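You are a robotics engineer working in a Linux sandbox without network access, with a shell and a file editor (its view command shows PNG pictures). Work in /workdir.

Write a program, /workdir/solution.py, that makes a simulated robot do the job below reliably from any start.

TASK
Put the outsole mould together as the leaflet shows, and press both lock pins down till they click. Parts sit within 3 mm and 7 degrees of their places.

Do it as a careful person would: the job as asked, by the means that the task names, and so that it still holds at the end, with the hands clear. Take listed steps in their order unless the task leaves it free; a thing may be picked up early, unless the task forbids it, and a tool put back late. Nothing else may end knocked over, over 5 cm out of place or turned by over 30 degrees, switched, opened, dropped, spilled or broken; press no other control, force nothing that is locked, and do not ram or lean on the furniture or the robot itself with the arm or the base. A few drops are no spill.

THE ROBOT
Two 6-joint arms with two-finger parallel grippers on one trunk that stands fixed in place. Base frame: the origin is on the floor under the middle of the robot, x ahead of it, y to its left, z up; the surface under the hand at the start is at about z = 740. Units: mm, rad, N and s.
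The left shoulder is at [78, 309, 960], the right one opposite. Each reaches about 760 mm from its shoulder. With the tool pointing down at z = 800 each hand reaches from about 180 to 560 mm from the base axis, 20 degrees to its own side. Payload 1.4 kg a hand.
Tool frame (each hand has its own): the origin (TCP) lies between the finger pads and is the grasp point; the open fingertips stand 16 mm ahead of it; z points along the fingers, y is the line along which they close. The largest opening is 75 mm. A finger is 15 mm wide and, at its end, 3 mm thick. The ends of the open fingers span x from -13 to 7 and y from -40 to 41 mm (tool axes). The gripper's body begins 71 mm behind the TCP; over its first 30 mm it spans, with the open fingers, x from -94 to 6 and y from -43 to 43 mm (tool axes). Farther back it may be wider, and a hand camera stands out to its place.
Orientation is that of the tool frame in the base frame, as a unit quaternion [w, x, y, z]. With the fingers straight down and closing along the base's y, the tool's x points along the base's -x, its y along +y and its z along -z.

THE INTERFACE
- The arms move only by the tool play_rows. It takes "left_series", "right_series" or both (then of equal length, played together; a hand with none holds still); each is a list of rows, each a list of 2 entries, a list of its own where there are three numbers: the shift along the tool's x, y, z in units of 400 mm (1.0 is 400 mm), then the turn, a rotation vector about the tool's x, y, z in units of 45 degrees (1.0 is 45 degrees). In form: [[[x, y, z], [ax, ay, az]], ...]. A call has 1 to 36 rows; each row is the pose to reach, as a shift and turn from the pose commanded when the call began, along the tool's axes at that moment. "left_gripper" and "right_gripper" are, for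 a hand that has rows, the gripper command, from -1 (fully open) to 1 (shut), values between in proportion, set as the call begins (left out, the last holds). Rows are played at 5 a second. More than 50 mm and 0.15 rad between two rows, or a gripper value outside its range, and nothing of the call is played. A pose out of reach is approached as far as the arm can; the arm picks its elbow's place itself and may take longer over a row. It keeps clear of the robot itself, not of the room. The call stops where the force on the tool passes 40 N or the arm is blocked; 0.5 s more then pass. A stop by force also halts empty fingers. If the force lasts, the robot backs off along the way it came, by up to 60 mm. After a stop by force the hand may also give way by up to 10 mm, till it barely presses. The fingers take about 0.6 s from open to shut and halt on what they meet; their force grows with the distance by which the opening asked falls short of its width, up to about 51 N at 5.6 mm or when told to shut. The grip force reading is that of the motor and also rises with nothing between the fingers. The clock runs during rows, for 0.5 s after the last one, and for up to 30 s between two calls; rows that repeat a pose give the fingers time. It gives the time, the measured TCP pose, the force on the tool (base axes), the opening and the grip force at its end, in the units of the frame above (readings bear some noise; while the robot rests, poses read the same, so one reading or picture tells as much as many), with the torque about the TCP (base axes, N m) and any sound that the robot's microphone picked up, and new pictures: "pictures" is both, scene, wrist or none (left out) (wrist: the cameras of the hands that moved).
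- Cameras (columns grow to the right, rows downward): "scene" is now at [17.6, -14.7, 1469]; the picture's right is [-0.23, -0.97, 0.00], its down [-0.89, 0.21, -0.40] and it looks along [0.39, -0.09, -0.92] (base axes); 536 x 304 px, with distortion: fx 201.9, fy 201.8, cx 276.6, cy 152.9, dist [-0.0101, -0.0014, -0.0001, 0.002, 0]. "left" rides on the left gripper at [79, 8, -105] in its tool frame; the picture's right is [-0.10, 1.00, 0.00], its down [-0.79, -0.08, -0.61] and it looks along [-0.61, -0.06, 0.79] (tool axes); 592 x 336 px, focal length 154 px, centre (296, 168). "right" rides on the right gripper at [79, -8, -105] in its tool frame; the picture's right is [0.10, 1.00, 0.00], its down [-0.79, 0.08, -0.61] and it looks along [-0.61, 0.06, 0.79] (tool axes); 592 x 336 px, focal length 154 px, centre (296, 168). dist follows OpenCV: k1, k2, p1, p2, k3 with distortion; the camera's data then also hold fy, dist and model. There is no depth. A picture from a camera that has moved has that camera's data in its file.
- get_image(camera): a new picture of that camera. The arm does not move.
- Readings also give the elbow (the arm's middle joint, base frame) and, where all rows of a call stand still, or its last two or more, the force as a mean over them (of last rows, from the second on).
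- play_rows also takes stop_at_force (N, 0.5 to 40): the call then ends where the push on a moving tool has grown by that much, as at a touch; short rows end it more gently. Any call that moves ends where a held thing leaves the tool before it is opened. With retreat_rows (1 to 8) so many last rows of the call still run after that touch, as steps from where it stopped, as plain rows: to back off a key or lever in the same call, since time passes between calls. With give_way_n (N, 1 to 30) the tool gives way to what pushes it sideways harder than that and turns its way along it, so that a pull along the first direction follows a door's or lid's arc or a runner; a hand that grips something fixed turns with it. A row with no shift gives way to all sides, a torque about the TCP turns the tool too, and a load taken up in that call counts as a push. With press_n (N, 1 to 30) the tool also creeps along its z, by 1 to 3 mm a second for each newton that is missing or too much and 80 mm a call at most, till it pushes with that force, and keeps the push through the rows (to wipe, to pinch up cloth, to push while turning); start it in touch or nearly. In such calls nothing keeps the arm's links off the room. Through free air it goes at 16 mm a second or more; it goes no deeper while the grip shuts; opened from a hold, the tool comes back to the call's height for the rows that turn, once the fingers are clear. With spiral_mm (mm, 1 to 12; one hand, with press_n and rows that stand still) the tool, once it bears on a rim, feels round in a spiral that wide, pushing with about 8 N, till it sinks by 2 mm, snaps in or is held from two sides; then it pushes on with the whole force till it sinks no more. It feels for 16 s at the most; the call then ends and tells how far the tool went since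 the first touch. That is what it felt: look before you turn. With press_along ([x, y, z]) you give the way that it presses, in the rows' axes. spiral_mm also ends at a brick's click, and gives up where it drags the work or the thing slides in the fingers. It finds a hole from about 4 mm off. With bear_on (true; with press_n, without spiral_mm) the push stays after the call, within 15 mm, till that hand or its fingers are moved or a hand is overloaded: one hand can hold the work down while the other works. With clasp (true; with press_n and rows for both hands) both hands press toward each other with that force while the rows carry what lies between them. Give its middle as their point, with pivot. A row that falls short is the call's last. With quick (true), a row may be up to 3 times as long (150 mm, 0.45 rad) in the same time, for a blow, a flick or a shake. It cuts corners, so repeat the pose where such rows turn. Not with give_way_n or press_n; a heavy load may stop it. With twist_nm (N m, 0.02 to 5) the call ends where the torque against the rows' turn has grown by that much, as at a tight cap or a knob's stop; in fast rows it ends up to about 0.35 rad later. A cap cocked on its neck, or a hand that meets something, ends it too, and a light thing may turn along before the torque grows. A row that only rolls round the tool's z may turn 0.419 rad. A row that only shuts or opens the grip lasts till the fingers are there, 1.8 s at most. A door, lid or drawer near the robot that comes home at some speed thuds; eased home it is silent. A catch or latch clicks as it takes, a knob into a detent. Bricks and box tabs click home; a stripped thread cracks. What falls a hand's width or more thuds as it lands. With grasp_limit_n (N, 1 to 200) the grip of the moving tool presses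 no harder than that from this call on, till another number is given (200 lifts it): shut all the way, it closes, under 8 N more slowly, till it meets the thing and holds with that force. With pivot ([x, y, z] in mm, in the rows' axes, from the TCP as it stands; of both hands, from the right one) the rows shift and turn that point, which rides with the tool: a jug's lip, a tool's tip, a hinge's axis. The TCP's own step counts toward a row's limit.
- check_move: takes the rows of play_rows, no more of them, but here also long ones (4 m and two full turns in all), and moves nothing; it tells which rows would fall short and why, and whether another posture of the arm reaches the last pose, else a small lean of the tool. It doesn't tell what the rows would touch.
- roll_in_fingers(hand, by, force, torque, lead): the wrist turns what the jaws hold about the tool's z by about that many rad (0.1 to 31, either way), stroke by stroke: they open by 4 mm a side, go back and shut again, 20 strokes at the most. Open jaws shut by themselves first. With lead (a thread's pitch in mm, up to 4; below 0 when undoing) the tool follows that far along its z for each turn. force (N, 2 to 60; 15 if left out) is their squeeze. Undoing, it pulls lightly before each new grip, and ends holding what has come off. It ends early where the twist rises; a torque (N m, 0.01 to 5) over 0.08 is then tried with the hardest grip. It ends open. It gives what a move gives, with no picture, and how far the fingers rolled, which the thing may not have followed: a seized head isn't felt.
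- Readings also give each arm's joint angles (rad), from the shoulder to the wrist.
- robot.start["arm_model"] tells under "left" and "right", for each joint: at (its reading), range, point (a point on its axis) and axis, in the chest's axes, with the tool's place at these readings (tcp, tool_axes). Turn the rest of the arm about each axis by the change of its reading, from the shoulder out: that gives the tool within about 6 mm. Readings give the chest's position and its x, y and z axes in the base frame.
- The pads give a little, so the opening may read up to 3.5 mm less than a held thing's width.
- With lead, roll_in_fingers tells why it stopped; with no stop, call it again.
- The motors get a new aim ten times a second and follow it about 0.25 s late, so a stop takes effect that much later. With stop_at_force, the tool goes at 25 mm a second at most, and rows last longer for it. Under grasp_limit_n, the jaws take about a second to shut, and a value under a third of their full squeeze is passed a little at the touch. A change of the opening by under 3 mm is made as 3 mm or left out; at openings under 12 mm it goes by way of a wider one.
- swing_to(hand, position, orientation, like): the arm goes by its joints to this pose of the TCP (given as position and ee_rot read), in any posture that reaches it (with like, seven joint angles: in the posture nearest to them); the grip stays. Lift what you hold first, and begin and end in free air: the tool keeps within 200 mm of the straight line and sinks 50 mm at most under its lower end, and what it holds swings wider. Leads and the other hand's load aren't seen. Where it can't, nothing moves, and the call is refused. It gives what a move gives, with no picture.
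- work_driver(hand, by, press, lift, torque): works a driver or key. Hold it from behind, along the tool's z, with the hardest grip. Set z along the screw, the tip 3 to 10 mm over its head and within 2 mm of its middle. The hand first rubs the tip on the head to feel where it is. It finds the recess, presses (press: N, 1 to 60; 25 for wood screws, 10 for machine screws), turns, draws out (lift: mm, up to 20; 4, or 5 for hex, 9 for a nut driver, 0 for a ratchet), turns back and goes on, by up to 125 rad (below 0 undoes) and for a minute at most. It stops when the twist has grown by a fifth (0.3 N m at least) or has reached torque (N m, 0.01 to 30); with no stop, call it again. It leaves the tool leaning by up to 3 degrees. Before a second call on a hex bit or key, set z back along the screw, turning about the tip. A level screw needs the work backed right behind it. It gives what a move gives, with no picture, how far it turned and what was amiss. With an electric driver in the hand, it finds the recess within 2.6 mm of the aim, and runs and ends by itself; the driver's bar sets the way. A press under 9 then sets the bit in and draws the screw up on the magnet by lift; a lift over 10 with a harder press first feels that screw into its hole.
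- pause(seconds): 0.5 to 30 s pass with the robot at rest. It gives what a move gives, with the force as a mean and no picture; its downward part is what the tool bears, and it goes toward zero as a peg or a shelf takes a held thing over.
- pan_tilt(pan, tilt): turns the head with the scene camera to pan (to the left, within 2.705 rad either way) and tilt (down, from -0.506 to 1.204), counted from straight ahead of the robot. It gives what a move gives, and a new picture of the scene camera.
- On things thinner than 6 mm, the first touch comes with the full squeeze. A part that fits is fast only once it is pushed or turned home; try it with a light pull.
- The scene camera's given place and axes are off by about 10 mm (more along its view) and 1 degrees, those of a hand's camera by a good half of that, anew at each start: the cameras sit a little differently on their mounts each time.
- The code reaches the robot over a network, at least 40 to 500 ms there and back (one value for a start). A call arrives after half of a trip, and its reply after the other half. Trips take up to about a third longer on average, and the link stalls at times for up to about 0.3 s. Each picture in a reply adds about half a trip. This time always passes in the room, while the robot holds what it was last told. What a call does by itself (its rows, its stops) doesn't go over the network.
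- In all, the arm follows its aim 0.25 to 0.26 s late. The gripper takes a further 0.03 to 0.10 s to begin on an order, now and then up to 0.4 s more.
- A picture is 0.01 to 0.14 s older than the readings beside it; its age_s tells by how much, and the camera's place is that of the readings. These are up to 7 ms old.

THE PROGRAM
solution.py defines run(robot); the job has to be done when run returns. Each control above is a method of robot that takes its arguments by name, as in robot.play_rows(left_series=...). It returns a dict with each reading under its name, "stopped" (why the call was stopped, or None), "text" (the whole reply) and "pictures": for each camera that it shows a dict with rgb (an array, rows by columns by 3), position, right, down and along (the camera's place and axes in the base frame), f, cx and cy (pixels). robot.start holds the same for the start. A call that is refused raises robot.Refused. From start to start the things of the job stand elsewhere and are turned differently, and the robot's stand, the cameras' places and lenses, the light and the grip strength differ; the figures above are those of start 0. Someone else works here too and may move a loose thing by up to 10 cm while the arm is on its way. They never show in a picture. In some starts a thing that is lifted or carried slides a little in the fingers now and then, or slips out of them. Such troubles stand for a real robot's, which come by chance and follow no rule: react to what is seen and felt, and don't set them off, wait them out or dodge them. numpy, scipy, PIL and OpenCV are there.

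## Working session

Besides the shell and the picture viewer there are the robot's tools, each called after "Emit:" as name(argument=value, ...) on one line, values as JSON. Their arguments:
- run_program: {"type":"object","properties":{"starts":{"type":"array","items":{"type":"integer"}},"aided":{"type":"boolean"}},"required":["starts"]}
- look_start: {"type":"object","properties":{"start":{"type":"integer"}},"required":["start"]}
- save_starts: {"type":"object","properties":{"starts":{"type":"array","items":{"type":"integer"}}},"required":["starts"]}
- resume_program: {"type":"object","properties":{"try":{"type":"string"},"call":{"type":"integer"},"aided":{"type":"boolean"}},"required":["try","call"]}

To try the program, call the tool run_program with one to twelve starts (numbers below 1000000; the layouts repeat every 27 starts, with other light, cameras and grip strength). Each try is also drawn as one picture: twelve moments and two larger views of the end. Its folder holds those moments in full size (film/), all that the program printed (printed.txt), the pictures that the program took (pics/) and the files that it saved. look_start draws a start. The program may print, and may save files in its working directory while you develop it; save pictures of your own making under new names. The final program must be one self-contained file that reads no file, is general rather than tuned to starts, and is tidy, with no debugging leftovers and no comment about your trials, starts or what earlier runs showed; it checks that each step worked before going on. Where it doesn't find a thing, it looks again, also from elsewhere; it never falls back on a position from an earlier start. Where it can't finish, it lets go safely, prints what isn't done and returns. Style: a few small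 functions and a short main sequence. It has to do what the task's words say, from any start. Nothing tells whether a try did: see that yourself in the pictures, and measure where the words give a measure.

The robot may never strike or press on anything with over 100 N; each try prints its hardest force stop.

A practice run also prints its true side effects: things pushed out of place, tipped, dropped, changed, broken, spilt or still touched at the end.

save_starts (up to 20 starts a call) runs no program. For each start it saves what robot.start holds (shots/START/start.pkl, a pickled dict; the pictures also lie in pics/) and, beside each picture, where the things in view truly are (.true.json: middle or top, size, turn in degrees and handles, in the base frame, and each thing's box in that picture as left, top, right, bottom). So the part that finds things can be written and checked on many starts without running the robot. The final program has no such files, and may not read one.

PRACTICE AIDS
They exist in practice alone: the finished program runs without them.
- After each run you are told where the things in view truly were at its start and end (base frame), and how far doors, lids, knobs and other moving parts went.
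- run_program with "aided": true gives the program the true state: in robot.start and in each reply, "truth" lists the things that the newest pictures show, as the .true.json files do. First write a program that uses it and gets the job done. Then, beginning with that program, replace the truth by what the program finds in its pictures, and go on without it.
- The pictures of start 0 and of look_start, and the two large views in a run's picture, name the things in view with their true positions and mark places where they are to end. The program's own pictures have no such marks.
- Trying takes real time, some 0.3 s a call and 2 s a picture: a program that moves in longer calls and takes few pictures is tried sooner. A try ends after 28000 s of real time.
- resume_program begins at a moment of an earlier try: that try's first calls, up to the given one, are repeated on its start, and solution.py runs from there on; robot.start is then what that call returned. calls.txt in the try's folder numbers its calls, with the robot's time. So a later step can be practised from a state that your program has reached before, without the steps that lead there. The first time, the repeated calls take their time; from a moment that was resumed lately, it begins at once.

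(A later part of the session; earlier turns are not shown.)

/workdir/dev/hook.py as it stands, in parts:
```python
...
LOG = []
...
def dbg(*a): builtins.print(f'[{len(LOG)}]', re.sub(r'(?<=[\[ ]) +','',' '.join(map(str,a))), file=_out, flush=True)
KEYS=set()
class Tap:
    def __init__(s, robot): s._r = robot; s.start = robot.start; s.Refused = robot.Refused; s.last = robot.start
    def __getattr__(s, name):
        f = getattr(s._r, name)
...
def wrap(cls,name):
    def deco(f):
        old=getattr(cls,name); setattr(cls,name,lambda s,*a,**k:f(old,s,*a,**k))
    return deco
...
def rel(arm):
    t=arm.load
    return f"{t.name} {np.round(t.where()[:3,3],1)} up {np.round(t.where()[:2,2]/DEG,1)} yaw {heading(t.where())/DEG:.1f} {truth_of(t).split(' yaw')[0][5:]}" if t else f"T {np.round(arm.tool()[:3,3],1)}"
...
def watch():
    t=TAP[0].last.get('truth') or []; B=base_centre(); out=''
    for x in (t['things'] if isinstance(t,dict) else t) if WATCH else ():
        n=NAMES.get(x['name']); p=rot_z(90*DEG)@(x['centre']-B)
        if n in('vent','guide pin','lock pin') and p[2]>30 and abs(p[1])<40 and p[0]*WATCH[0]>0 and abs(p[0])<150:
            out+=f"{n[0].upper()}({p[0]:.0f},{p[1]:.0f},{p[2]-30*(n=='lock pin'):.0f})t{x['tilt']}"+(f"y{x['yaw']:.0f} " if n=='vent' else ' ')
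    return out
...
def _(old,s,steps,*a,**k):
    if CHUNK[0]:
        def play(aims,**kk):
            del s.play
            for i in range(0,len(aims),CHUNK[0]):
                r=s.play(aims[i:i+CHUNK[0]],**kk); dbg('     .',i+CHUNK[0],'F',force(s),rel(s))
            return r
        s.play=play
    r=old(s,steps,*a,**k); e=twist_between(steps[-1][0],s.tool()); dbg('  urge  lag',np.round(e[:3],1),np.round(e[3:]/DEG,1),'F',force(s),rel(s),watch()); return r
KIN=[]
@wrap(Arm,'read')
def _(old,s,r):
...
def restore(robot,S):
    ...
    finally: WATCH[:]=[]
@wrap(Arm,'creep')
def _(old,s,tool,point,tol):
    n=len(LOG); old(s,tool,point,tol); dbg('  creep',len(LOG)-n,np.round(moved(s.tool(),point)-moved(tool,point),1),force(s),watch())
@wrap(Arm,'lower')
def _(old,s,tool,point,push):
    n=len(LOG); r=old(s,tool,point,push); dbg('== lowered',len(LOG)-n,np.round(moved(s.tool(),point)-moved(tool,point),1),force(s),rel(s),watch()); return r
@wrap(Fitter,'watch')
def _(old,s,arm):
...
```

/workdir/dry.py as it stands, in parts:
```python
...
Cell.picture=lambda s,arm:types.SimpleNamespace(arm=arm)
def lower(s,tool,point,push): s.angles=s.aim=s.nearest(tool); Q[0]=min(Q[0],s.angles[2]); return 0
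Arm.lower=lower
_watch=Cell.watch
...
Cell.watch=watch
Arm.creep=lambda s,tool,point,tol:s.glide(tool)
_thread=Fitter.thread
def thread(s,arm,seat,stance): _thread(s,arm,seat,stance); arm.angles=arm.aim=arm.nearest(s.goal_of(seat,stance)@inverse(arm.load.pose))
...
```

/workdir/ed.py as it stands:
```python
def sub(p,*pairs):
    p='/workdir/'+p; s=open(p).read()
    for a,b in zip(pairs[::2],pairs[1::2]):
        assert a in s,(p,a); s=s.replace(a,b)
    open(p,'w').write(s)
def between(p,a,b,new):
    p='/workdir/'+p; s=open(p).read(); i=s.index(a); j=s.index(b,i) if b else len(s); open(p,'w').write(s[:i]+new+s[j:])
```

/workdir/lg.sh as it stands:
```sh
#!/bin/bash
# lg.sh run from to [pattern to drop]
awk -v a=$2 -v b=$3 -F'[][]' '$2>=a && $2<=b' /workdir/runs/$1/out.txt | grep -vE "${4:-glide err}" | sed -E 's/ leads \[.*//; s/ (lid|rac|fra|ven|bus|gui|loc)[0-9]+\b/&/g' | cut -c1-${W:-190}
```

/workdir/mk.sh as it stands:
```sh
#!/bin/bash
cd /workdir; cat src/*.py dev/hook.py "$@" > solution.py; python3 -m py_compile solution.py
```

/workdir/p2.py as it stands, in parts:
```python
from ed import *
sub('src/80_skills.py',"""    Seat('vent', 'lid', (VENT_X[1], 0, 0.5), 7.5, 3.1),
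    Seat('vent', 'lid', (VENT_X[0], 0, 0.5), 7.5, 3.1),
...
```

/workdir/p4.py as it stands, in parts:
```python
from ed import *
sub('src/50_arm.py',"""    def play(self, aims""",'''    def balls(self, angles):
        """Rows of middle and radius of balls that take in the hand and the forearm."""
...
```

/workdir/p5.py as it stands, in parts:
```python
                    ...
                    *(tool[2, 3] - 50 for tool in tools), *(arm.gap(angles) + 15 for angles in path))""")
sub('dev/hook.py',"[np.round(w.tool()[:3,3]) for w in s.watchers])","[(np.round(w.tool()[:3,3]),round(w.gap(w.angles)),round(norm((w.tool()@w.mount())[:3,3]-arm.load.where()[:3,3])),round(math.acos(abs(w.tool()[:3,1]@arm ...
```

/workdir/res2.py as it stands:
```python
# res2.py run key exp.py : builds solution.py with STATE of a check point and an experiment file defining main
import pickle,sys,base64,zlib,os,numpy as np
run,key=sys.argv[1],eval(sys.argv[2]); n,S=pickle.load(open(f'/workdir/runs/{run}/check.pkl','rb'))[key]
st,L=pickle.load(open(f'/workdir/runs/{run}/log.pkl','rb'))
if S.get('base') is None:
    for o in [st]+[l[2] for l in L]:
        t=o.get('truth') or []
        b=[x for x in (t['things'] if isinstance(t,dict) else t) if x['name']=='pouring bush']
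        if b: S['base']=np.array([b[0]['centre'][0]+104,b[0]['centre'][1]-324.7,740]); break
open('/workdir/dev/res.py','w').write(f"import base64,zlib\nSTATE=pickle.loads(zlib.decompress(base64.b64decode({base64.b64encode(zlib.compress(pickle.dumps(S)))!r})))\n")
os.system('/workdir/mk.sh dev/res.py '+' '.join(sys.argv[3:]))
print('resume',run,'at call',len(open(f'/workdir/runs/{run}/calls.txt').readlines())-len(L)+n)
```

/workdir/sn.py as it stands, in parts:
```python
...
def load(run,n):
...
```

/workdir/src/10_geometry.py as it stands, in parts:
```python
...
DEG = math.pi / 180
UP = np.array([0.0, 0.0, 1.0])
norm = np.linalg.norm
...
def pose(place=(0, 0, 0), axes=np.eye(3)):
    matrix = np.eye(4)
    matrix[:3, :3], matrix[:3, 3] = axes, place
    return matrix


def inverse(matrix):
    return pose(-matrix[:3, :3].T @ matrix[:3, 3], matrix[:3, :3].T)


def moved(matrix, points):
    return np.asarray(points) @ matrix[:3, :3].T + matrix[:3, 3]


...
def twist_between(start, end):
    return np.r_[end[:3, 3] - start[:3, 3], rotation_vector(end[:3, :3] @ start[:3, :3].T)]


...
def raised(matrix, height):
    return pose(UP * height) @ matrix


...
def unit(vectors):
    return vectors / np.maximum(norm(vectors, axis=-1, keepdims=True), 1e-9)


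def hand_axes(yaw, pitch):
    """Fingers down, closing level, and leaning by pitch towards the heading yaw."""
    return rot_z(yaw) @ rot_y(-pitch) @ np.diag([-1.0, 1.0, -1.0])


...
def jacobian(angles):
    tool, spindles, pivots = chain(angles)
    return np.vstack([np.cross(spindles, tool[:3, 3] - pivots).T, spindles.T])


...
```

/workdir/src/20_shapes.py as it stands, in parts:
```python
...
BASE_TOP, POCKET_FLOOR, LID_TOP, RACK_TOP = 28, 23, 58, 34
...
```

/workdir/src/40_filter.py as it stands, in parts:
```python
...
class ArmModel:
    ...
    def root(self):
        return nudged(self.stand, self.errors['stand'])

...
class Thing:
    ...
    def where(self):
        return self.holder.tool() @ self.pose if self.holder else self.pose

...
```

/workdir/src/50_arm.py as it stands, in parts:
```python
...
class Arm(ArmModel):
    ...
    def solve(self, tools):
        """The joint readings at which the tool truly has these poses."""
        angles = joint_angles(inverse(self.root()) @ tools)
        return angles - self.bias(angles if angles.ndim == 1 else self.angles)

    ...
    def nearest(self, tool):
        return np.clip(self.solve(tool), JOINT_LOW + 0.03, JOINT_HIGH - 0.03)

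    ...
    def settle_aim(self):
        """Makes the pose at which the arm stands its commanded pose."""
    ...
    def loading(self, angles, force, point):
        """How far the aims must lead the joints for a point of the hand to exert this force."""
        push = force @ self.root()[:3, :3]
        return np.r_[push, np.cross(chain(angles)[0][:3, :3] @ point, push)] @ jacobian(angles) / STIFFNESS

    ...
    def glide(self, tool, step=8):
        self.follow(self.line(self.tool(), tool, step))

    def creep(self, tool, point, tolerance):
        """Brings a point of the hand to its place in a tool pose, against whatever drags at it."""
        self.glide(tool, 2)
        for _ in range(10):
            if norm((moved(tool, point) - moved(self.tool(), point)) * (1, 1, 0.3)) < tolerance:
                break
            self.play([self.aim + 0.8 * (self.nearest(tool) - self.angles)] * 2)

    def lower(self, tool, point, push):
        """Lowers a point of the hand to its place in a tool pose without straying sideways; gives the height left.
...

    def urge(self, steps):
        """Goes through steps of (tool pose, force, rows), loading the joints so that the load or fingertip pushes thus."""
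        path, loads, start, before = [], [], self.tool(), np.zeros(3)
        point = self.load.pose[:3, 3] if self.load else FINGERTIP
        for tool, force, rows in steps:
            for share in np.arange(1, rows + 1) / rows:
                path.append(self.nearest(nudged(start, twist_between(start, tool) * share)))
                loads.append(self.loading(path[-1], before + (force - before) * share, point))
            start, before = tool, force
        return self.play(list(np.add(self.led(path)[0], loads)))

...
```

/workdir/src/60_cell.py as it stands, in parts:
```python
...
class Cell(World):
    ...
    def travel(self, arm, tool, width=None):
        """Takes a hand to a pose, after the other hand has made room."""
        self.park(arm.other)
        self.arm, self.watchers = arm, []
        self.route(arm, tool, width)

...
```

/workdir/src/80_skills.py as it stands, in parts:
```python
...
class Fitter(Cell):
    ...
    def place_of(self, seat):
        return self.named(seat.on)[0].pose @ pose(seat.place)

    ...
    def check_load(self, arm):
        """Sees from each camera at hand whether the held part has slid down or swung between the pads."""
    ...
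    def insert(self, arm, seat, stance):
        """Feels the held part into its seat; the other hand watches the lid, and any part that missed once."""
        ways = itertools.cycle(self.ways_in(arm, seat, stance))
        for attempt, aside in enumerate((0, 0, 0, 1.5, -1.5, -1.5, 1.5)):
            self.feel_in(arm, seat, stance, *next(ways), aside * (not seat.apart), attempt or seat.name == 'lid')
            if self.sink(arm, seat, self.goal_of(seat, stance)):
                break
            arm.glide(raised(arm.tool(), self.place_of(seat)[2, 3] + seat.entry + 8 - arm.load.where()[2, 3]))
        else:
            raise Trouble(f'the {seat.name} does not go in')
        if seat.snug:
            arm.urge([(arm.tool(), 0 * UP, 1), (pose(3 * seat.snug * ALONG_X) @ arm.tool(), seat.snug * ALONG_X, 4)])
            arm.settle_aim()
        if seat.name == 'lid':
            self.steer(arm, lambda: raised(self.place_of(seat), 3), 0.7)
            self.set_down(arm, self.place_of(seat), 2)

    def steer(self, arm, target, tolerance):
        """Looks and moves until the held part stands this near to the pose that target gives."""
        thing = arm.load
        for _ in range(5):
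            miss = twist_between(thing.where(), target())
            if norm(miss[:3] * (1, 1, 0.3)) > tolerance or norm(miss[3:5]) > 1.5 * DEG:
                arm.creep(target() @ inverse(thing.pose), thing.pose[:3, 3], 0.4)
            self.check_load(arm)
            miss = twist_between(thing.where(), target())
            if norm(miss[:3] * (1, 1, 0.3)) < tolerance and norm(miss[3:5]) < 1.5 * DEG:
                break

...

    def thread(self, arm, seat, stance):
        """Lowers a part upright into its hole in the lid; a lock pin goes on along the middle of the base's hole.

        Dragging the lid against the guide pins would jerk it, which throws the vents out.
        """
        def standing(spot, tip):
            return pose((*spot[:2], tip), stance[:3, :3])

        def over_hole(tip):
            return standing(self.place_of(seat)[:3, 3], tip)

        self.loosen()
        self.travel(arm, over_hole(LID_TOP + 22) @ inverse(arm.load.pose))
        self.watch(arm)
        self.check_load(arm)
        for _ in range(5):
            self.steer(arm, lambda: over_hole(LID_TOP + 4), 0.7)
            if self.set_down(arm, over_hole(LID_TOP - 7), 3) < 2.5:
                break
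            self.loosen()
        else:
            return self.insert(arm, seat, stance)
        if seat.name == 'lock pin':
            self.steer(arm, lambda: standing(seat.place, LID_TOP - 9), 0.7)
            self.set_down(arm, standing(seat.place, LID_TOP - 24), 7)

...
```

```bash
cd /workdir; cat > dev/e14.py <<'E'
def main(robot):
    c=restore(robot,STATE); rng=np.random.default_rng(0); R={}
    for arm,x,yaw,pitch in ((c.arms[1],-66,30,35),(c.arms[0],58,105,45),(c.arms[0],120,120,55)):
        point=np.array([0,0,12.+20]); ax=hand_axes(yaw*DEG,pitch*DEG); point=np.array([0,0,12.])+ax.T@(0,0,-15 if pitch<50 else -50)
        c.travel(arm,pose(np.array([x,0,130.])-ax@point,ax),10)
        for rep in range(4):
            for var in 'ABCDE':
                tool=pose(np.array([x,0,100.])+np.r_[rng.normal(0,1,2),0]-ax@point,ax)
                def err(): return moved(arm.tool(),point)-moved(tool,point)
                arm.glide(raised(tool,25)); arm.settle_aim(); arm.glide(raised(tool,12),4)
                force,height,E=0,np.inf,[]
                for k in range(14):
                    last,height=height,err()[2]; sinking=last-height>0.4
                    if height<8: E.append(norm(err()[:2]))
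                    if height<1: break
                    level=arm.nearest(raised(tool,height))
                    if var in 'AB':
                        step=arm.nearest(raised(tool,height-1.5))-level if sinking else arm.loading(level,-0.7*UP,point)
                        arm.play([arm.aim+(0.7 if var=='A' else 0.35)*(level-arm.angles)+step]*2)
                    elif var=='C': arm.glide(raised(tool,height-2),2)
                    elif var=='D': arm.glide(raised(tool,height-5),1)
                    elif var=='E':
                        J=(np.kron(np.eye(2),arm.root()[:3,:3])@jacobian(arm.angles)); J[:3]+=np.cross(J[3:].T,arm.tool()[:3,:3]@point).T
                        W=np.diag([1,1,1,1,1,1.]); fix=np.zeros(6); Jl=J[:2][:,[0,2,3,4]]; w=np.diag([1,1,1,1.]); fix[[0,2,3,4]]=w@Jl.T@np.linalg.solve(Jl@w@Jl.T,-err()[:2])
                        arm.play([arm.aim+0.6*fix+arm.nearest(raised(tool,height-1.5))-level]*2)
                R.setdefault((x,var),[]).extend(E); dbg(x,var,k,np.round(E,1),np.round(twist_between(tool,arm.tool())[3:]/DEG,1))
    for k,v in R.items(): dbg(k,len(v),np.round(np.percentile(v,[50,80,95]),1))
E
python3 res2.py 055_start0 12 dev/e14.py
```

```text
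resume 055_start0 at call 1035
```

Emit:
resume_program(try="055_start0", call=1035)

```text
start 0: the program ran to its end; ended at 2882 s after 547 calls; force stops 0; side effects: none; picture: runs/056_start0/film.png
truly, at the start (base frame, mm): heel tread plate middle [619.0, -313.0, 752.0], turned -77.0 degrees; arch tread plate middle [495.0, -296.0, 747.0], turned 5.0 degrees; ball tread plate middle [365.0, -392.0, 747.0], turned -114.0 degrees; toe tread plate middle [539.0, -408.0, 747.0], turned -25.0 degrees; heel filler middle [350.0, -244.0, 745.0], turned -94.0 degrees; mould frame middle [404.0, -57.0, 751.0], turned -77.0 degrees; mould lid middle [491.0, 147.0, 755.0], turned 2.0 degrees; guide pin middle [617.0, 235.0, 782.0], turned -90.0 degrees; air vent middle [403.0, 235.0, 776.0], turned -90.0 degrees; guide pin middle [577.0, 235.0, 782.0], turned -90.0 degrees; air vent middle [369.0, 235.0, 776.0], turned -90.0 degrees; pouring bush middle [443.0, 235.0, 779.0], turned -90.0 degrees; lock pin middle [763.0, 113.0, 750.0], turned -56.0 degrees; lock pin middle [678.0, 110.0, 750.0], turned -117.0 degrees; yellow sandal middle [427.0, 495.0, 760.0], turned -5.0 degrees; shoe box right lid wing middle [381.0, 673.0, 741.0], turned to 0.0 degrees (shut 90.0, open 0.0)
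truly, at the end (base frame, mm): arch tread plate middle [548.0, -78.0, 770.0], turned -90.0 degrees; ball tread plate middle [547.0, -114.0, 770.0], turned -89.0 degrees; heel filler middle [547.0, -36.0, 783.0], turned -79.0 degrees; mould frame middle [546.0, -90.0, 779.0], turned -90.0 degrees; mould lid middle [545.0, -90.0, 805.0], turned -90.0 degrees; guide pin middle [546.0, 4.0, 780.0], turned -102.0 degrees; air vent middle [546.0, -147.0, 800.0], turned -135.0 degrees; guide pin middle [546.0, -184.0, 780.0], turned -102.0 degrees; air vent middle [369.0, 235.0, 776.0], turned -90.0 degrees; pouring bush middle [546.0, -53.0, 803.0], turned -120.0 degrees; lock pin middle [763.0, 113.0, 750.0], turned -56.0 degrees; lock pin middle [678.0, 110.0, 750.0], turned -117.0 degrees; mould leaflet middle [813.0, -170.0, 873.0], turned -74.0 degrees; yellow sandal middle [427.0, 495.0, 760.0], turned -5.0 degrees; shoe box right lid wing middle [381.0, 673.0, 741.0], turned to 0.0 degrees (shut 90.0, open 0.0); shoe box lid flap middle [502.0, 580.0, 741.0], turned to 0.0 degrees (shut 90.0, open 0.0)
truly, parts that move: shoe box right lid wing turns from 90 (shut) to 0 (open) degrees: 0 at the start, 0 to 0 on the way, 0 at the end; shoe box lid flap turns from 90 (shut) to 0 (open) degrees: 0 at the start, 0 to 0 on the way, 0 at the end
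```

```bash
cd /workdir; grep -v glide runs/056_start0/out.txt | tail -78 | cut -c1-120
```

```text
[10] -66 A 5 [0.8 0.9 0.8 2.3 1.3 1.3] [-0.4 0.3 -0. ]
[19] -66 B 6 [1.7 2.3 1.6 3.3] [-0.6 0.4 -0.1]
[28] -66 C 6 [0.4 0.7 1.1 0.2 1. 0.9] [-0.2 0.1 0.1]
[33] -66 D 2 [2.7 1.8] [-0.5 0.3 -0.1]
[46] -66 E 10 [0.5 1.5 1. 0.8 0.6 3.3 2.7 3.1] [-0.3 0.1 -0.1]
[56] -66 A 7 [0.3 0.7 0.6 1.2 1.7] [-0.6 0.3 0. ]
[70] -66 B 11 [3.8 4.4 3.3 2.9 3.5 3.8 4.4 3.9] [-0.7 0.4 0.2]
[81] -66 C 8 [1.5 0.5 0.7 0.2 1.3] [-0.2 0.1 -0. ]
[87] -66 D 3 [0.8 1.4] [-0.3 0.1 0.1]
[95] -66 E 5 [1.6 1.9 0.3] [-0.1 0.1 0.1]
[103] -66 A 5 [1.2 1.7 0.9 1.6] [-0.5 0.2 0.2]
[110] -66 B 4 [3.3 0.7] [-0.5 0.3 0. ]
[121] -66 C 8 [0.6 0.5 0.5 0.4 0.6 0.4] [-0.3 0.1 0.1]
[126] -66 D 2 [1.4 1.9] [-0.2 0. 0. ]
[136] -66 E 7 [0.8 0.8 0.2 0.9 1.1] [-0.2 0.1 -0. ]
[145] -66 A 6 [0.6 0.5 3.4] [-0.6 0.3 0.1]
[152] -66 B 4 [2.2 2.2 0.5 2.5] [-0.6 0.4 0.2]
[163] -66 C 8 [1.6 0.5 0.4 0.8] [-0.2 0.1 -0. ]
[168] -66 D 2 [1.7 1.9] [-0.5 0.3 0.1]
[178] -66 E 7 [0.9 0.5 0.3 0.5 0. ] [-0. -0.1 0. ]
[190] 58 A 7 [0.2 0.8 0.3 0.7 1.3] [-0.3 -0.1 0. ]
[201] 58 B 8 [0.4 0.9 1.3 1. 1.3 1. ] [-0. -0.1 -0.1]
[210] 58 C 6 [0.9 1.8 1.2 2. ] [-0.2 0. 0.1]
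[216] 58 D 3 [0.4 0.5 0.9] [-0.1 -0.2 -0.3]
[228] 58 E 9 [1.3 1.6 0.4 0.3 1.9 1.3 0.4] [-0. 0. -0.1]
[239] 58 A 8 [0.4 0.9 1.2 0.8 1. 1.9] [-0.6 -0.1 -0.1]
[250] 58 B 8 [0.3 0.4 0.4 0.1 0.4 0.3] [-0. 0.1 -0. ]
[260] 58 C 7 [0.4 0.5 0.5 0.5 0.5] [0.2 0. 0. ]
[266] 58 D 3 [0.5 0.3] [0. -0.1 0.1]
[277] 58 E 8 [1.5 0.6 0.4 0.6 0.4 0.5] [0.3 0.2 0. ]
[288] 58 A 8 [0.3 0.3 0.8 1.5 2.3] [-0.3 -0.2 0.1]
[300] 58 B 9 [0.7 0.6 0.4 0.4 0. 0.2 0.6] [0.2 0. 0. ]
[308] 58 C 5 [3.1 0.4 0.5] [-0.3 -0.1 0. ]
[314] 58 D 3 [0.5 0.6 1.8] [-0.5 -0. -0.1]
[325] 58 E 8 [1.1 1. 1. 0.4 1.3] [0.1 0. 0. ]
[333] 58 A 5 [2.8 1.7] [-0.5 -0.1 0.2]
[341] 58 B 5 [0.4 1.4 3. ] [-0.7 -0.2 -0. ]
[351] 58 C 7 [0.6 0.4 0.4 0.3 0.8 1.3] [-0.3 -0.1 0. ]
[357] 58 D 3 [0.3 0.9 0.5] [0.1 0.2 0.1]
[368] 58 E 8 [0.9 0.4 1.1 0.8 1.2 0.9] [0.2 0.1 -0.1]
[379] 120 A 7 [0.7 0.9 0.6 0.8 0.9 0.8] [-0.2 -0.1 -0.1]
[388] 120 B 6 [1. 1.3 0.3 1.3] [-0.4 0. 0. ]
[396] 120 C 5 [0.2 0.2 0.6 0.4] [-0.2 -0. 0.1]
[402] 120 D 3 [0.8 0.6] [0.3 0.1 -0. ]
[413] 120 E 8 [0.2 0.5 0.3 0.6 0.3] [0. 0.1 0.1]
[423] 120 A 7 [0.4 1.2 0.2 0.9 1.5] [-0.6 -0.1 -0. ]
[432] 120 B 6 [0.5 0.3 1.8] [-0.4 -0.1 0. ]
[442] 120 C 7 [0.4 1. 0.1 0.5 0.5 0.5] [0. -0. 0.]
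[448] 120 D 3 [0.8 0.7 1. ] [0. -0. 0.]
[459] 120 E 8 [1.2 0.7 1. 1.2 0.6] [-0.2 -0. 0. ]
[468] 120 A 6 [2. 2.5 1.3 2.7] [-0.7 -0.1 -0.1]
[479] 120 B 8 [0.9 0.3 0.1 0. 1.1] [-0.3 -0. -0. ]
[487] 120 C 5 [1.4 0.6 0.1 1.4] [-0.2 -0.1 0.1]
[493] 120 D 3 [0.7 0.6] [-0.1 -0. 0.1]
[504] 120 E 8 [1.6 1.9 0.8 1.4 0.4 0.1 0.4] [0.4 0.1 0. ]
[513] 120 A 6 [0.7 0.7 1. 2.6 1.9] [-0.3 -0.1 -0. ]
[522] 120 B 6 [1.5 2. 2.3 2.9 1.6] [-0.3 -0.1 0. ]
[531] 120 C 6 [0.4 1. 0.7 1.2] [-0.3 -0. 0. ]
[537] 120 D 3 [0.8 0.7] [0.2 0.1 0.1]
[547] 120 E 7 [0.4 0.1 0.8 0.9 1. ] [-0.3 -0. -0. ]
[547] (-66, 'A') 18 [1. 1.6 2.5]
[547] (-66, 'B') 18 [3.1 3.8 4.4]
[547] (-66, 'C') 21 [0.6 1. 1.5]
[547] (-66, 'D') 8 [1.8 1.9 2.4]
[547] (-66, 'E') 21 [0.8 1.6 3.1]
[547] (58, 'A') 18 [0.9 1.6 2.4]
[547] (58, 'B') 22 [0.4 1. 1.4]
[547] (58, 'C') 18 [0.5 1.3 2.2]
[547] (58, 'D') 11 [0.5 0.9 1.4]
[547] (58, 'E') 24 [0.9 1.3 1.5]
[547] (120, 'A') 20 [0.9 1.9 2.6]
[547] (120, 'B') 17 [1.1 1.7 2.4]
[547] (120, 'C') 18 [0.5 1. 1.4]
[547] (120, 'D') 9 [0.7 0.8 0.9]
[547] (120, 'E') 22 [0.7 1.1 1.6]
```

```bash
cd /workdir; cat > p6.py <<'E'
from ed import *
between('src/50_arm.py',"    def creep(self","    def urge(self",'''    def creep(self, tool, push, tolerances):
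        """Brings the load to its place in a tool pose in small steps, over it first and then down; gives what is left.

        Where it is held up, it pushes harder and harder until it has reached the given push.
        """
        def way(to):
            return (to @ self.load.pose - self.load.where())[:3, 3]

        force = np.zeros(3)
        for _ in range(24):
            if norm(way(tool) / tolerances) < 1 or norm(force) > push:
                break
            step, before = raised(tool, max(-way(tool)[2] - 2, 0)), way(tool)
            self.urge([(step, force, 1)] * 2)
            force = force / 2 if norm(way(tool) - before) > 0.6 else force + 0.6 * unit(way(step))
        left = way(tool)
        self.settle_aim()
        return left

''')
between('src/80_skills.py',"    def steer(self","    def thread(self",'''    def steer(self, arm, target):
        """Moves and looks until the held part stands in the pose that target gives."""
        thing = arm.load
        for _ in range(3):
            arm.glide(target() @ inverse(thing.pose), 4)
            arm.creep(target() @ inverse(thing.pose), 2.5, (0.9, 0.9, 2.5))
            self.check_load(arm)
            miss = twist_between(thing.where(), target())
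            if norm(miss[:2]) < 1.5 and norm(miss[3:5]) < 2 * DEG:
                break

    def set_down(self, arm, where, push):
        """Lowers the held part straight down to a pose; gives the height over it at which it was held up."""
        return -arm.creep(where @ inverse(arm.load.pose), push, (9, 9, 0.6))[2]

''')
sub('src/80_skills.py',"raised(self.place_of(seat), 3), 0.7)","raised(self.place_of(seat), 3))","over_hole(LID_TOP + 4), 0.7)","over_hole(LID_TOP + 5))","LID_TOP - 9), 0.7)","LID_TOP - 9))")
between('dev/hook.py',"@wrap(Arm,'lower')","@wrap(Fitter,'watch')","")
between('dev/hook.py',"@wrap(Arm,'creep')","@wrap(Fitter,'watch')","""QUIET=[0]
@wrap(Arm,'creep')
def _(old,s,tool,push,tol):
    n=len(LOG); QUIET[:]=[1]
    try: r=old(s,tool,push,tol)
    finally: trace=QUIET[1:]; QUIET[:]=[0]
    dbg('  creep',len(LOG)-n,np.round(-r,1),rel(s),watch(),' '.join(trace)); return r
""")
sub('dev/hook.py',"    r=old(s,steps,*a,**k); e=twist_between(steps[-1][0],s.tool());","    r=old(s,steps,*a,**k)\n    if QUIET[0]: QUIET.append('%.1f,%.1f,%.0f'%(*(s.load.where()-steps[-1][0]@s.load.pose)[:2,3],s.load.where()[2,3])+(f'F{norm(steps[-1][1]):.1f}' if norm(steps[-1][1])>.5 else '')); return r\n    e=twist_between(steps[-1][0],s.tool());")
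sub('dry.py',"def lower(s,tool,point,push): s.angles=s.aim=s.nearest(tool); Q[0]=min(Q[0],s.angles[2]); return 0\nArm.lower=lower","def creep(s,tool,push,tol): s.angles=s.aim=s.nearest(tool); Q[0]=min(Q[0],s.angles[2]); return np.zeros(3)\nArm.creep=creep","Arm.creep=lambda s,tool,point,tol:s.glide(tool)\n","")
E
python3 p6.py; python3 res.py 050_start2 9 "[c.fit(s) for s in SEATS if s not in c.fitted]; c.mend(); [c.lock(s) for s in LOCKS]; c.mend(); c.park(c.arm)"
```

```text
resume 050_start2 at call 476
```

Emit:
resume_program(try="050_start2", call=476, aided=true)

```text
start 2: the program ran to its end; ended at 1934 s after 474 calls; force stops 0; side effects: none; picture: runs/057_start2/film.png
truly, at the start (base frame, mm): heel tread plate middle [327.0, -238.0, 752.0], turned 88.0 degrees; arch tread plate middle [425.0, -214.0, 747.0], turned -75.0 degrees; ball tread plate middle [515.0, -224.0, 747.0], turned 112.0 degrees; toe tread plate middle [489.0, -101.0, 747.0], turned -133.0 degrees; size stamp middle [595.0, -74.0, 750.0], turned 149.0 degrees; heel filler middle [609.0, -196.0, 745.0], turned -7.0 degrees; mould frame middle [377.0, 0.0, 751.0], turned 79.0 degrees; mould lid middle [478.0, 348.0, 755.0], turned 1.0 degrees; guide pin middle [567.0, 435.0, 782.0], turned -90.0 degrees; air vent middle [353.0, 435.0, 776.0], turned -90.0 degrees; air vent middle [319.0, 435.0, 776.0], turned -90.0 degrees; pouring bush middle [393.0, 435.0, 779.0], turned -90.0 degrees; lock pin middle [274.0, 246.0, 750.0], turned 136.0 degrees; lock pin middle [550.0, 280.0, 750.0], turned 58.0 degrees; mould leaflet middle [731.0, 49.0, 873.0], turned -90.0 degrees
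truly, at the end (base frame, mm): mould frame middle [496.0, 110.0, 779.0], turned -90.0 degrees; mould lid middle [496.0, 109.0, 805.0], turned -90.0 degrees; guide pin middle [497.0, 204.0, 780.0], turned -124.0 degrees; air vent middle [496.0, 51.0, 800.0], turned -150.0 degrees; guide pin middle [497.0, 16.0, 780.0], turned -124.0 degrees; air vent middle [496.0, 175.0, 800.0], turned -60.0 degrees; pouring bush middle [496.0, 145.0, 803.0], turned -75.0 degrees; lock pin middle [497.0, -9.0, 786.0], turned 122.0 degrees; lock pin middle [497.0, 229.0, 786.0], turned 152.0 degrees; yellow sandal middle [377.0, 695.0, 760.0], turned -5.0 degrees
```

```bash
cd /workdir; python3 an.py 057_start2; W=330 ./lg.sh 057_start2 0 900 'glide err|recognise|look|grip|urge'
```

```text
## 057_start2

0:9 lid <2 the left arm fell short: out of reach> lc4w12p15/15 ok | 58:10 bush lc3w24p5/5 G(-95,1,40)t3  | 96:11 vent lc4w13p20/20 V(57,-0,61)t2y-150 G(93,-0,40)t1  | 152:12 vent lc4w13p0/0 <171 the right arm fell short: out of reach> <173 the right arm fell short: out of reach> <175 the right arm fell short: out of reach> G(-95,1,40)t3 V(-67,1,60)t0y-60  | 195:13 lock pin lc15w7p5/5>T lc11w20p-35/55 slid@283 V(58,-0,60)t0y-150 G(94,-0,40)t0 L(120,-0,41)t2  | 320:14 lock pin lc8w20p-35/56 slid@338 slid@345 G(-94,0,40)t0 V(-65,0,60)t0y-60 L(-119,0,42)t1  | 397:mend (snap) pressed@421 True  V(58,-1,60)t0y-150 G(94,-0,40)t1 L(119,-0,16)t1  STOP@439 <440 the left arm fell short: stopped in row 5 (left hand> pressed@443 False  G(-94,-1,40)t2 V(-65,-1,60)t0y-60 L(-118,-1,35)t2  (snap) pressed@464 True  G(-94,0,40)t1 V(-65,-1,60)t0y-60 L(-119,0,16)t2  | 464:mend
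[0] ===== 9 lid t 1059.9
[1] SOUND left hand out of reach, approached as far as the arm can: row 7 (row 7: joint 6 at its end (1 is at the shoulder); short by 20.0 mm and 0.105 rad)
[2] TROUBLE the left arm fell short: out of reach
[4] == plan lid [-240. -19.1 -0. ] yaw 91.2 up [0. 0.] true err [-2.1 -0.1 -0. ] yaw 91 tilt 0 | l c3.7 w12 p15/15 y91/-0 o24 tilt0.00 -> lid [0. 0. 50.] 0.0s
[16] == feel lid [0. 1.] -12 0 goal [0. 0. 50.]
[19] == watch [(array([59., -144., 182.]), 43, 293, 69, 59)]
[35] == sunk True [0.7 -0.6 2.1] true err [2.4 0.2 2.1] yaw 0 tilt 1
[37]  creep 1 [0.3 -0.4 -0.9] lid [0.9 -0.2 51.8] up [-0.1 0. ] yaw -0.0 err [2.6 -0.5 1.8] 
[39] == steered lid [0.9 -0.2 52.2] up [-0.1 -0.5] yaw 0.0 err [2.6 -0.6 2.2] 
[50]  creep 11 [0.2 0.2 1.4] lid [1. 0.4 52.2] up [-0.2 -0.2] yaw 0.0 err [1.7 -0.9 2.2] 0.3,0.6,53 0.6,1.2,53 1.0,1.1,53 1.0,1.1,53F0.6 0.6,0.3,52F1.2 0.5,0.7,52F0.6 0.6,0.3,51F1.2 0.2,0.2,51F0.6 0.4,0.4,51F1.2 0.2,0.2,51F1.8
[58] == seated True lid [-0.4 0.6 50.5] yaw -0.2 up [0.4 -1. ] true err [0.4 0.1 0.5] yaw 0 tilt 0
[58] ===== done lid [0. 0. 50.] yaw -0.0 up [0. 0.] true err [0.7 -0.2 0. ] yaw 0 tilt 0
[58] ===== 10 bush t 1171.8
[58] == plan bush [-326.3 -105.1 27.2] yaw 90.0 up [0.1 0. ] true err [-1.6 -1.1 1.2] yaw 0 tilt 0 | l c3.1 w24 p5/5 y120/135 o36 tilt0.00 -> bush [-36. 0. 51.] 0.1s
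[71] == thread
[73] == watch [(array([84., -10., 153.]), 30, 263, 40, 60)]
[79]  creep 3 [-0.3 -0.7 0.2] bush [-37.6 1.1 63.9] up [-0. -0.] yaw 135.1 err [-0.9 0.1 1.9] G(-95,1,40)t3 -0.7,-2.6,61 -0.3,-0.7,63
[81] == steered bush [-37.7 0.9 63. ] up [0.3 -0.2] yaw 135.1 err [-0.9 -0.2 1. ] G(-95,1,40)t3 
[88]  creep 7 [-0.2 -1. 0.5] bush [-37.6 -0.3 51.5] up [0.2 0.1] yaw 135.1 err [-0.8 -0.3 1.5] G(-95,1,40)t3 0.1,-0.3,61 0.4,0.4,60 -0.2,-1.3,57 -0.3,-1.5,55 0.0,-0.4,53 -0.2,-1.0,51
[88] == caught bush [-37.6 -0.3 51.5] up [0.2 0.1] yaw 135.1 err [-0.8 -0.3 1.5] G(-95,1,40)t3 
[96] == seated True bush [-36.5 -0.5 52.3] yaw 135.1 up [0.6 -1.4] true err [0.4 -0.8 2.3] yaw 14 tilt 0
[96] ===== done bush [-36.2 0.1 50.8] yaw 0.0 up [0.2 -0.2] true err [0.5 0.1 0.8] yaw 14 tilt 0
[96] ===== 11 vent t 1247.8
[96] == plan vent [-326.2 -145. 27. ] yaw 90.0 up [0.2 -0.2] | l c3.5 w13 p20/20 y120/60 o25 tilt0.00 -> vent [58. 0. 50.] 0.0s
[111] == thread
[113] == watch [(array([168., -62., 156.]), 43, 265, 87, 60)]
[134]  creep 18 [0.4 0.4 1.7] vent [57.7 0.4 64.7] up [0.1 -0.2] yaw 60.1 err [0.5 -0.6 0.7] V(57,1,74)t1y-150 G(93,-0,40)t2 1.3,-0.2,65 1.0,-1.0,61 0.4,-2.0,62 2.3,1.3,65 1.4,-0.4,62 0.2,-1.7,62 0.5,-0.9,63 1.8,1.4,63 0.9,-0.4,64 1.2,0.3,64 0.4,-1.1,60 -0.6,-2.1,62 -1.1,-1.8,62 1.7,2.4,65F0.6 2.0,2.4,66 -1.1,-2.0,62 0.4,0.4,65
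[136] == steered vent [58. 0.6 64.1] up [-0.3 -0.9] yaw 60.0 err [0.7 -0.5 0.1] V(57,1,74)t1y-150 G(93,-0,40)t2 
[144]  creep 8 [-0.1 -0.2 0.2] vent [57.2 -0.5 51.2] up [0.1 -0.2] yaw 60.0 err [-0.1 -0.5 0.2] V(57,-0,61)t2y-150 G(93,-0,40)t1 -0.1,-0.5,63 0.1,-0.6,63 -0.3,-0.5,60F0.6 0.5,0.3,58 -0.4,-0.0,56 1.0,0.9,55 -0.1,-0.2,51
[144] == caught vent [57.2 -0.5 51.2] up [0.1 -0.2] yaw 60.0 err [-0.1 -0.5 0.2] V(57,-0,61)t2y-150 G(93,-0,40)t1 
[152] == seated True vent [57.3 -0.5 51.3] yaw 59.9 up [0.2 -0.5] true err [0. -0.6 1.3] yaw -60 tilt 0
[152] ===== done vent [57. 0.3 50.7] yaw -0.2 up [0.1 -0.4] true err [-0.2 0.2 0.7] yaw -60 tilt 0
[152] ===== 12 vent t 1342.5
[152] == plan vent [-326. -179.2 27.2] yaw 90.0 up [0.3 -0.2] true err [-1.2 -1.2 1.2] yaw 0 tilt 0 | l c3.6 w13 p0/0 y120/150 o25 tilt0.00 -> vent [-68. 1. 51.] 0.1s
[168] == thread
[170] SOUND right hand out of reach, approached as far as the arm can: row 25 (row 25: the arm would meet the other arm; short by 10.0 mm and 0.017 rad)
[171] TROUBLE the right arm fell short: out of reach
[172] SOUND right hand out of reach, approached as far as the arm can: row 4 (row 4: the arm would meet the other arm; short by 21.0 mm and 0.087 rad)
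[173] TROUBLE the right arm fell short: out of reach
[174] SOUND right hand out of reach, approached as far as the arm can: row 10 (row 10: the arm would meet the other arm; short by 26.0 mm and 0.07 rad)
[175] TROUBLE the right arm fell short: out of reach
[176] == watch []
[182]  creep 4 [0. -0.1 -0.7] vent [-67.4 0.1 61.3] up [0.2 -0.2] yaw 149.9 err [-0.7 -0.9 2.3] G(-95,1,40)t3 V(-67,1,69)t0y-60 -0.2,-3.3,59 -0.2,-1.1,61 0.0,-0.1,62
[183] == steered vent [-66.9 0.5 60.8] up [0.2 -0.3] yaw 150.0 err [-0.2 -0.6 1.8] G(-95,1,40)t3 V(-67,1,69)t0y-60 
[189]  creep 6 [-0.3 -0.9 -0.1] vent [-67.5 -0.3 50.9] up [0.3 -0.2] yaw 150.0 err [-0.8 -1.3 0.9] G(-95,1,40)t3 V(-67,1,60)t0y-60 0.5,-0.5,60 0.3,0.3,58F0.6 -0.3,-1.2,55 0.0,-0.6,53 -0.3,-0.9,51
[189] == caught vent [-67.5 -0.3 50.9] up [0.3 -0.2] yaw 150.0 err [-0.8 -1.3 0.9] G(-95,1,40)t3 V(-67,1,60)t0y-60 
[195] == seated True vent [-67.2 -0.1 51.2] yaw 150.1 up [0.2 -0.8] true err [-0.5 -1.3 1.2] yaw 30 tilt 0
[195] ===== done vent [-67.3 -0.2 51. ] yaw 0.1 up [0.2 -0.8] true err [-0.5 -1.3 1. ] yaw 30 tilt 0
[195] ===== 13 lock pin t 1431.0
[197] == plan lock pin [-185.1 25. 10.1] yaw 55.0 up [28.7 49.6] true err [0.2 -1.2 0. ] yaw 148 tilt 90 | l c15.0 w7 p5/5 y60/90 o19 tilt-0.00 -> None [-210. -218. 10.] 6.1s
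[222] == plan lock pin [-113.9 -247.3 10.1] yaw -40.1 up [-40.3 40.7] true err [0. -2.3 0. ] yaw 226 tilt 90 | l c10.8 w20 p-35/55 y135/44 o32 tilt-0.00 -> lock pin [119. 0. 35.] 0.3s
[234] == thread
[236] == watch [(array([202., -42., 149.]), 37, 233, 72, 60)]
[240]  creep 1 [0.2 -0. 0.9] lock pin [119.3 0.3 63.7] up [0.6 -0.7] yaw 45.0 err [-2.7 -0. 0.7] V(57,-0,60)t0y-150 G(93,-0,40)t1 L(122,-0,64)t2 
[242] == steered lock pin [120.4 -0.4 62.4] up [0.1 -1. ] yaw 45.0 err [-1.8 -0.9 -0.6] V(57,-0,60)t0y-150 G(93,-0,40)t1 L(122,-0,64)t2 
[263]  creep 21 [-0.1 0.2 -0.3] lock pin [118. -0.3 49.3] up [0.5 -0.6] yaw 45.1 err [-1.1 -1.6 -1.7] V(57,1,60)t0y-150 G(94,-0,40)t1 L(119,1,52)t2 -0.5,-2.2,58 -0.9,-0.7,54 0.2,0.3,54 0.5,0.2,54 1.0,0.8,54F0.6 0.5,0.7,54 0.0,0.3,54 0.2,0.4,54 -0.1,-0.1,53F0.7 0.3,-0.1,53 0.4,0.1,53 0.3,-0.1,52F0.8 0.0,0.3,53 0.1,-0.3,52F1.0 0.1
[266]  creep 2 [-0.5 0.6 0.5] lock pin [119.2 0.6 50.1] up [0.2 -0.8] yaw 45.1 err [-1. -0.8 -0.9] V(57,1,60)t0y-150 G(94,-0,40)t1 L(120,1,52)t2 -0.5,0.6,50
[281]  creep 12 [-0.6 0. -0.4] lock pin [118.1 -0.1 47.9] up [0.5 -0.7] yaw 45.3 err [-2. -1.4 -2.1] V(58,1,60)t0y-150 G(94,-0,40)t1 L(120,1,51)t2 -2.1,-0.3,47 -2.4,0.4,48 -2.3,0.3,48 -0.8,0.6,49F0.6 -1.4,0.2,48 -1.0,0.8,49 -1.4,0.2,48 -1.4,0.2,48 -0.8,0.6,49F0.6 -1.3,0.4,49 -0.6,0.0,49F0.9
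[283] == slid [-1.2 -0.1 1.1] [-0.1 -1.5 0. ] lock pin [119.4 1.5 49.5] up [-0.8 -1.8] yaw 45.3 err [-1.3 -0.5 -0.5]
[285]  creep 1 [-0.1 -0. -0.6] lock pin [119.7 0.1 48.4] up [-0.1 -1. ] yaw 45.2 err [-1.7 -0.4 -0.6] V(58,1,60)t0y-150 G(94,-0,40)t1 L(121,-0,50)t3 
[287] == steered lock pin [119. -0.6 48.3] up [0.5 -0.2] yaw 45.2 err [-2. -0.7 0.3] V(58,1,60)t0y-150 G(94,-0,40)t1 L(121,-0,49)t3 
[312]  creep 25 [-0.7 -1.3 5. ] lock pin [118.8 -1.2 39.5] up [0.3 -0.8] yaw 45.0 err [-1.3 -1.6 -0.5] V(58,-0,60)t0y-150 G(94,-0,40)t0 L(120,-0,41)t2 -0.6,0.6,48 -0.7,0.9,47 -0.7,1.0,46 -1.0,0.2,46F0.6 -1.0,0.2,46 -0.2,1.1,47F0.9 -0.6,0.5,46 -0.4,0.9,46 -0.4,0.9,46F0.8 -0.8,-2.3,44F1.4 -1.6,-2.3,40F0.7 -1.5,-1.8,40 -1.4,-1.8,40
[312] == caught lock pin [118.8 -1.2 39.5] up [0.3 -0.8] yaw 45.0 err [-1.3 -1.6 -0.5] V(58,-0,60)t0y-150 G(94,-0,40)t0 L(120,-0,41)t2 
[320] == seated True lock pin [118.7 -1.1 43.9] yaw 45.0 up [1.9 -2. ] true err [-0.6 -1.1 3.9] yaw 211 tilt 2
[320] ===== done lock pin [118.7 -1.1 43.9] yaw 45.0 up [1.9 -2. ] true err [-0.6 -1.1 3.9] yaw 211 tilt 2
[320] ===== 14 lock pin t 1642.3
[322] == plan lock pin [-211.5 -216.6 10.1] yaw -163.2 up [1.2 57.3] true err [-2.2 -0.6 0. ] yaw 181 tilt 90 | l c7.7 w20 p-35/56 y89/74 o32 tilt0.00 -> lock pin [-120. 1. 36.] 0.1s
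[334] == thread
[336] == watch [(array([-2., -43., 150.]), 50, 264, 85, 60)]
[338] == slid [-3.7 -0.1 4.9] [-0.6 -6.2 0.3] lock pin [-117.4 2.8 76.2] up [-1.1 -6.3] yaw 75.0 err [-0.2 2.4 0. ]
[343]  creep 4 [-0.2 -0.2 -0.5] lock pin [-120. 0.4 62.9] up [0.2 -1. ] yaw 74.8 err [0.8 1.9 -0.1] G(-94,0,40)t0 V(-65,0,60)t0y-60 L(-121,-2,64)t5 -0.9,1.0,64 -1.5,-0.3,64 -0.2,-0.2,63
[345] == slid [3.8 0.1 -4.4] [-0. 5.4 -0.1] lock pin [-122.2 -5. 62.4] up [1.6 4.2] yaw 75.2 err [-0.6 -0.7 -0.7]
[347]  creep 1 [0.1 -0.2 1.3] lock pin [-119.2 -0.6 63.3] up [0.2 -0.5] yaw 74.7 err [-1.4 0.2 0.3] G(-94,0,40)t0 V(-65,0,60)t0y-60 L(-118,-1,64)t1 
[352]  creep 2 [0. -0.5 -0.2] lock pin [-119.7 0. 62.4] up [0. -0.8] yaw 74.8 err [-1. -1.4 -0.6] G(-94,0,40)t0 V(-65,0,60)t0y-60 L(-119,1,64)t0 0.0,-0.5,63
[354] == steered lock pin [-120. 0.7 62.8] up [-0.1 -1. ] yaw 74.8 err [-1.3 -0.8 -0.2] G(-94,0,40)t0 V(-65,0,60)t0y-60 L(-119,1,64)t0 
[360]  creep 6 [-0.4 -0.3 -0.5] lock pin [-120.2 -0.4 50.5] up [0.1 -0.8] yaw 74.9 err [-1.5 -0.7 -0.5] G(-94,0,40)t0 V(-65,0,60)t0y-60 L(-119,0,52)t0 0.1,0.3,60 -0.6,-1.2,56 -0.1,1.5,54 0.0,1.5,53 -0.4,-0.3,51
[362]  creep 1 [-0.2 -0.1 -0.4] lock pin [-120.1 0.2 49.2] up [0. -1.] yaw 74.9 err [-1.4 -0.4 0.2] G(-94,0,40)t0 V(-65,0,60)t0y-60 L(-119,0,50)t0 
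[364] == steered lock pin [-120. -0.1 49.1] up [-0.2 -1.1] yaw 74.9 err [-1.3 -0.7 0.1] G(-94,0,40)t0 V(-65,0,60)t0y-60 L(-119,0,50)t0 
[389]  creep 25 [0.5 0.4 5.5] lock pin [-118.8 1.4 40.8] up [-0.1 -1.4] yaw 74.7 err [-0.2 0.7 -0.2] G(-94,0,40)t0 V(-65,0,60)t0y-60 L(-119,0,42)t1 -0.3,-0.1,46 1.1,1.1,44 0.4,0.4,42 -0.0,-0.2,41 0.2,1.2,41 0.3,0.4,41 0.4,0.6,41 0.7,0.3,40F0.6 0.7,0.3,40 0.8,0.7,40F0.9 0.1,0.3,40 0.4,0.7,40 0.7,1.0,41 0.6,0.8,40F0.7 0.4,0.3,39F1
[389] == caught lock pin [-118.8 1.4 40.8] up [-0.1 -1.4] yaw 74.7 err [-0.2 0.7 -0.2] G(-94,0,40)t0 V(-65,0,60)t0y-60 L(-119,0,42)t1 
[397] == seated True lock pin [-119.4 -0. 42.8] yaw 74.5 up [0.7 -0.9] true err [-0.3 -0.5 1.8] yaw 242 tilt 1
[397] ===== done lock pin [-119.4 -0. 42.8] yaw 74.5 up [0.7 -0.9] true err [-0.3 -0.5 1.8] yaw 242 tilt 1
[397] ===== mend
[399] == seated True bush [-36.3 -1. 51.5] yaw 0.0 up [-0.2 0.2] true err [-0.7 -1. 1.5] yaw 14 tilt 0
[401] == seated True vent [58.1 -0.7 51.2] yaw 0.1 up [0.1 -0.4] true err [-0.1 0.2 1.2] yaw -60 tilt 0
[403] == seated True vent [-66.1 -0.5 51.3] yaw 0.0 up [0.3 -0.9] true err [-1.3 -0.7 1.3] yaw 30 tilt 0
[403] == press lock pin [117.6 -1.2 42.7] yaw 44.9 up [2.2 -1.4] true err [-1.5 -1. 2.7] yaw 211 tilt 2
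[417] SOUND heard: snap
[421] == pressed True lock pin [117.7 -0.9 15.4] yaw 44.8 up [1. -0.7] true err [-1. -1.2 0.4] yaw 212 tilt 1 V(58,-1,60)t0y-150 G(94,-0,40)t1 L(119,-0,16)t1 
[421] == press lock pin [-119.7 -0.4 42.4] yaw 74.2 up [1.2 0. ] true err [-0.4 -0.3 1.4] yaw 242 tilt 1
[439] STOPPED stopped in row 5 (left hand): the arm was blocked (hand on something outside); the commanded pose is now the measured one
[440] TROUBLE the left arm fell short: stopped in row 5 (left hand): the arm was blocked (hand on something outside); the commanded pose is now the measured one
[443] == pressed False lock pin [-119.9 -0.5 34. ] yaw 74.2 up [1.6 -1.4] true err [-1.4 -0.2 -0. ] yaw 242 tilt 2 G(-94,-1,40)t2 V(-65,-1,60)t0y-60 L(-118,-1,35)t2 
[443] == press lock pin [-119.9 -0.5 34. ] yaw 74.2 up [1.6 -1.4] true err [-1.4 -0.2 -0. ] yaw 242 tilt 2
[460] SOUND heard: snap
[464] == pressed True lock pin [-120. -0.6 14.8] yaw 74.2 up [0.8 -1. ] true err [-0.8 -1.1 -0.2] yaw 242 tilt 2 G(-94,0,40)t1 V(-65,-1,60)t0y-60 L(-119,0,16)t2 
[464] ===== mend
[466] == seated True bush [-36.3 -0.7 51.5] yaw 0.5 up [0.2 -0.5] true err [-1.6 0.1 1.5] yaw 15 tilt 0
[470] == seated True vent [58.1 -1.3 51.2] yaw 0.1 up [0.2 -0.5] true err [-1.1 -0.4 1.2] yaw -60 tilt 0
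[473] == seated True vent [-66.9 -0.4 51.3] yaw 0.2 up [0. -1.1] true err [-2.2 0.4 1.3] yaw 30 tilt 0
```

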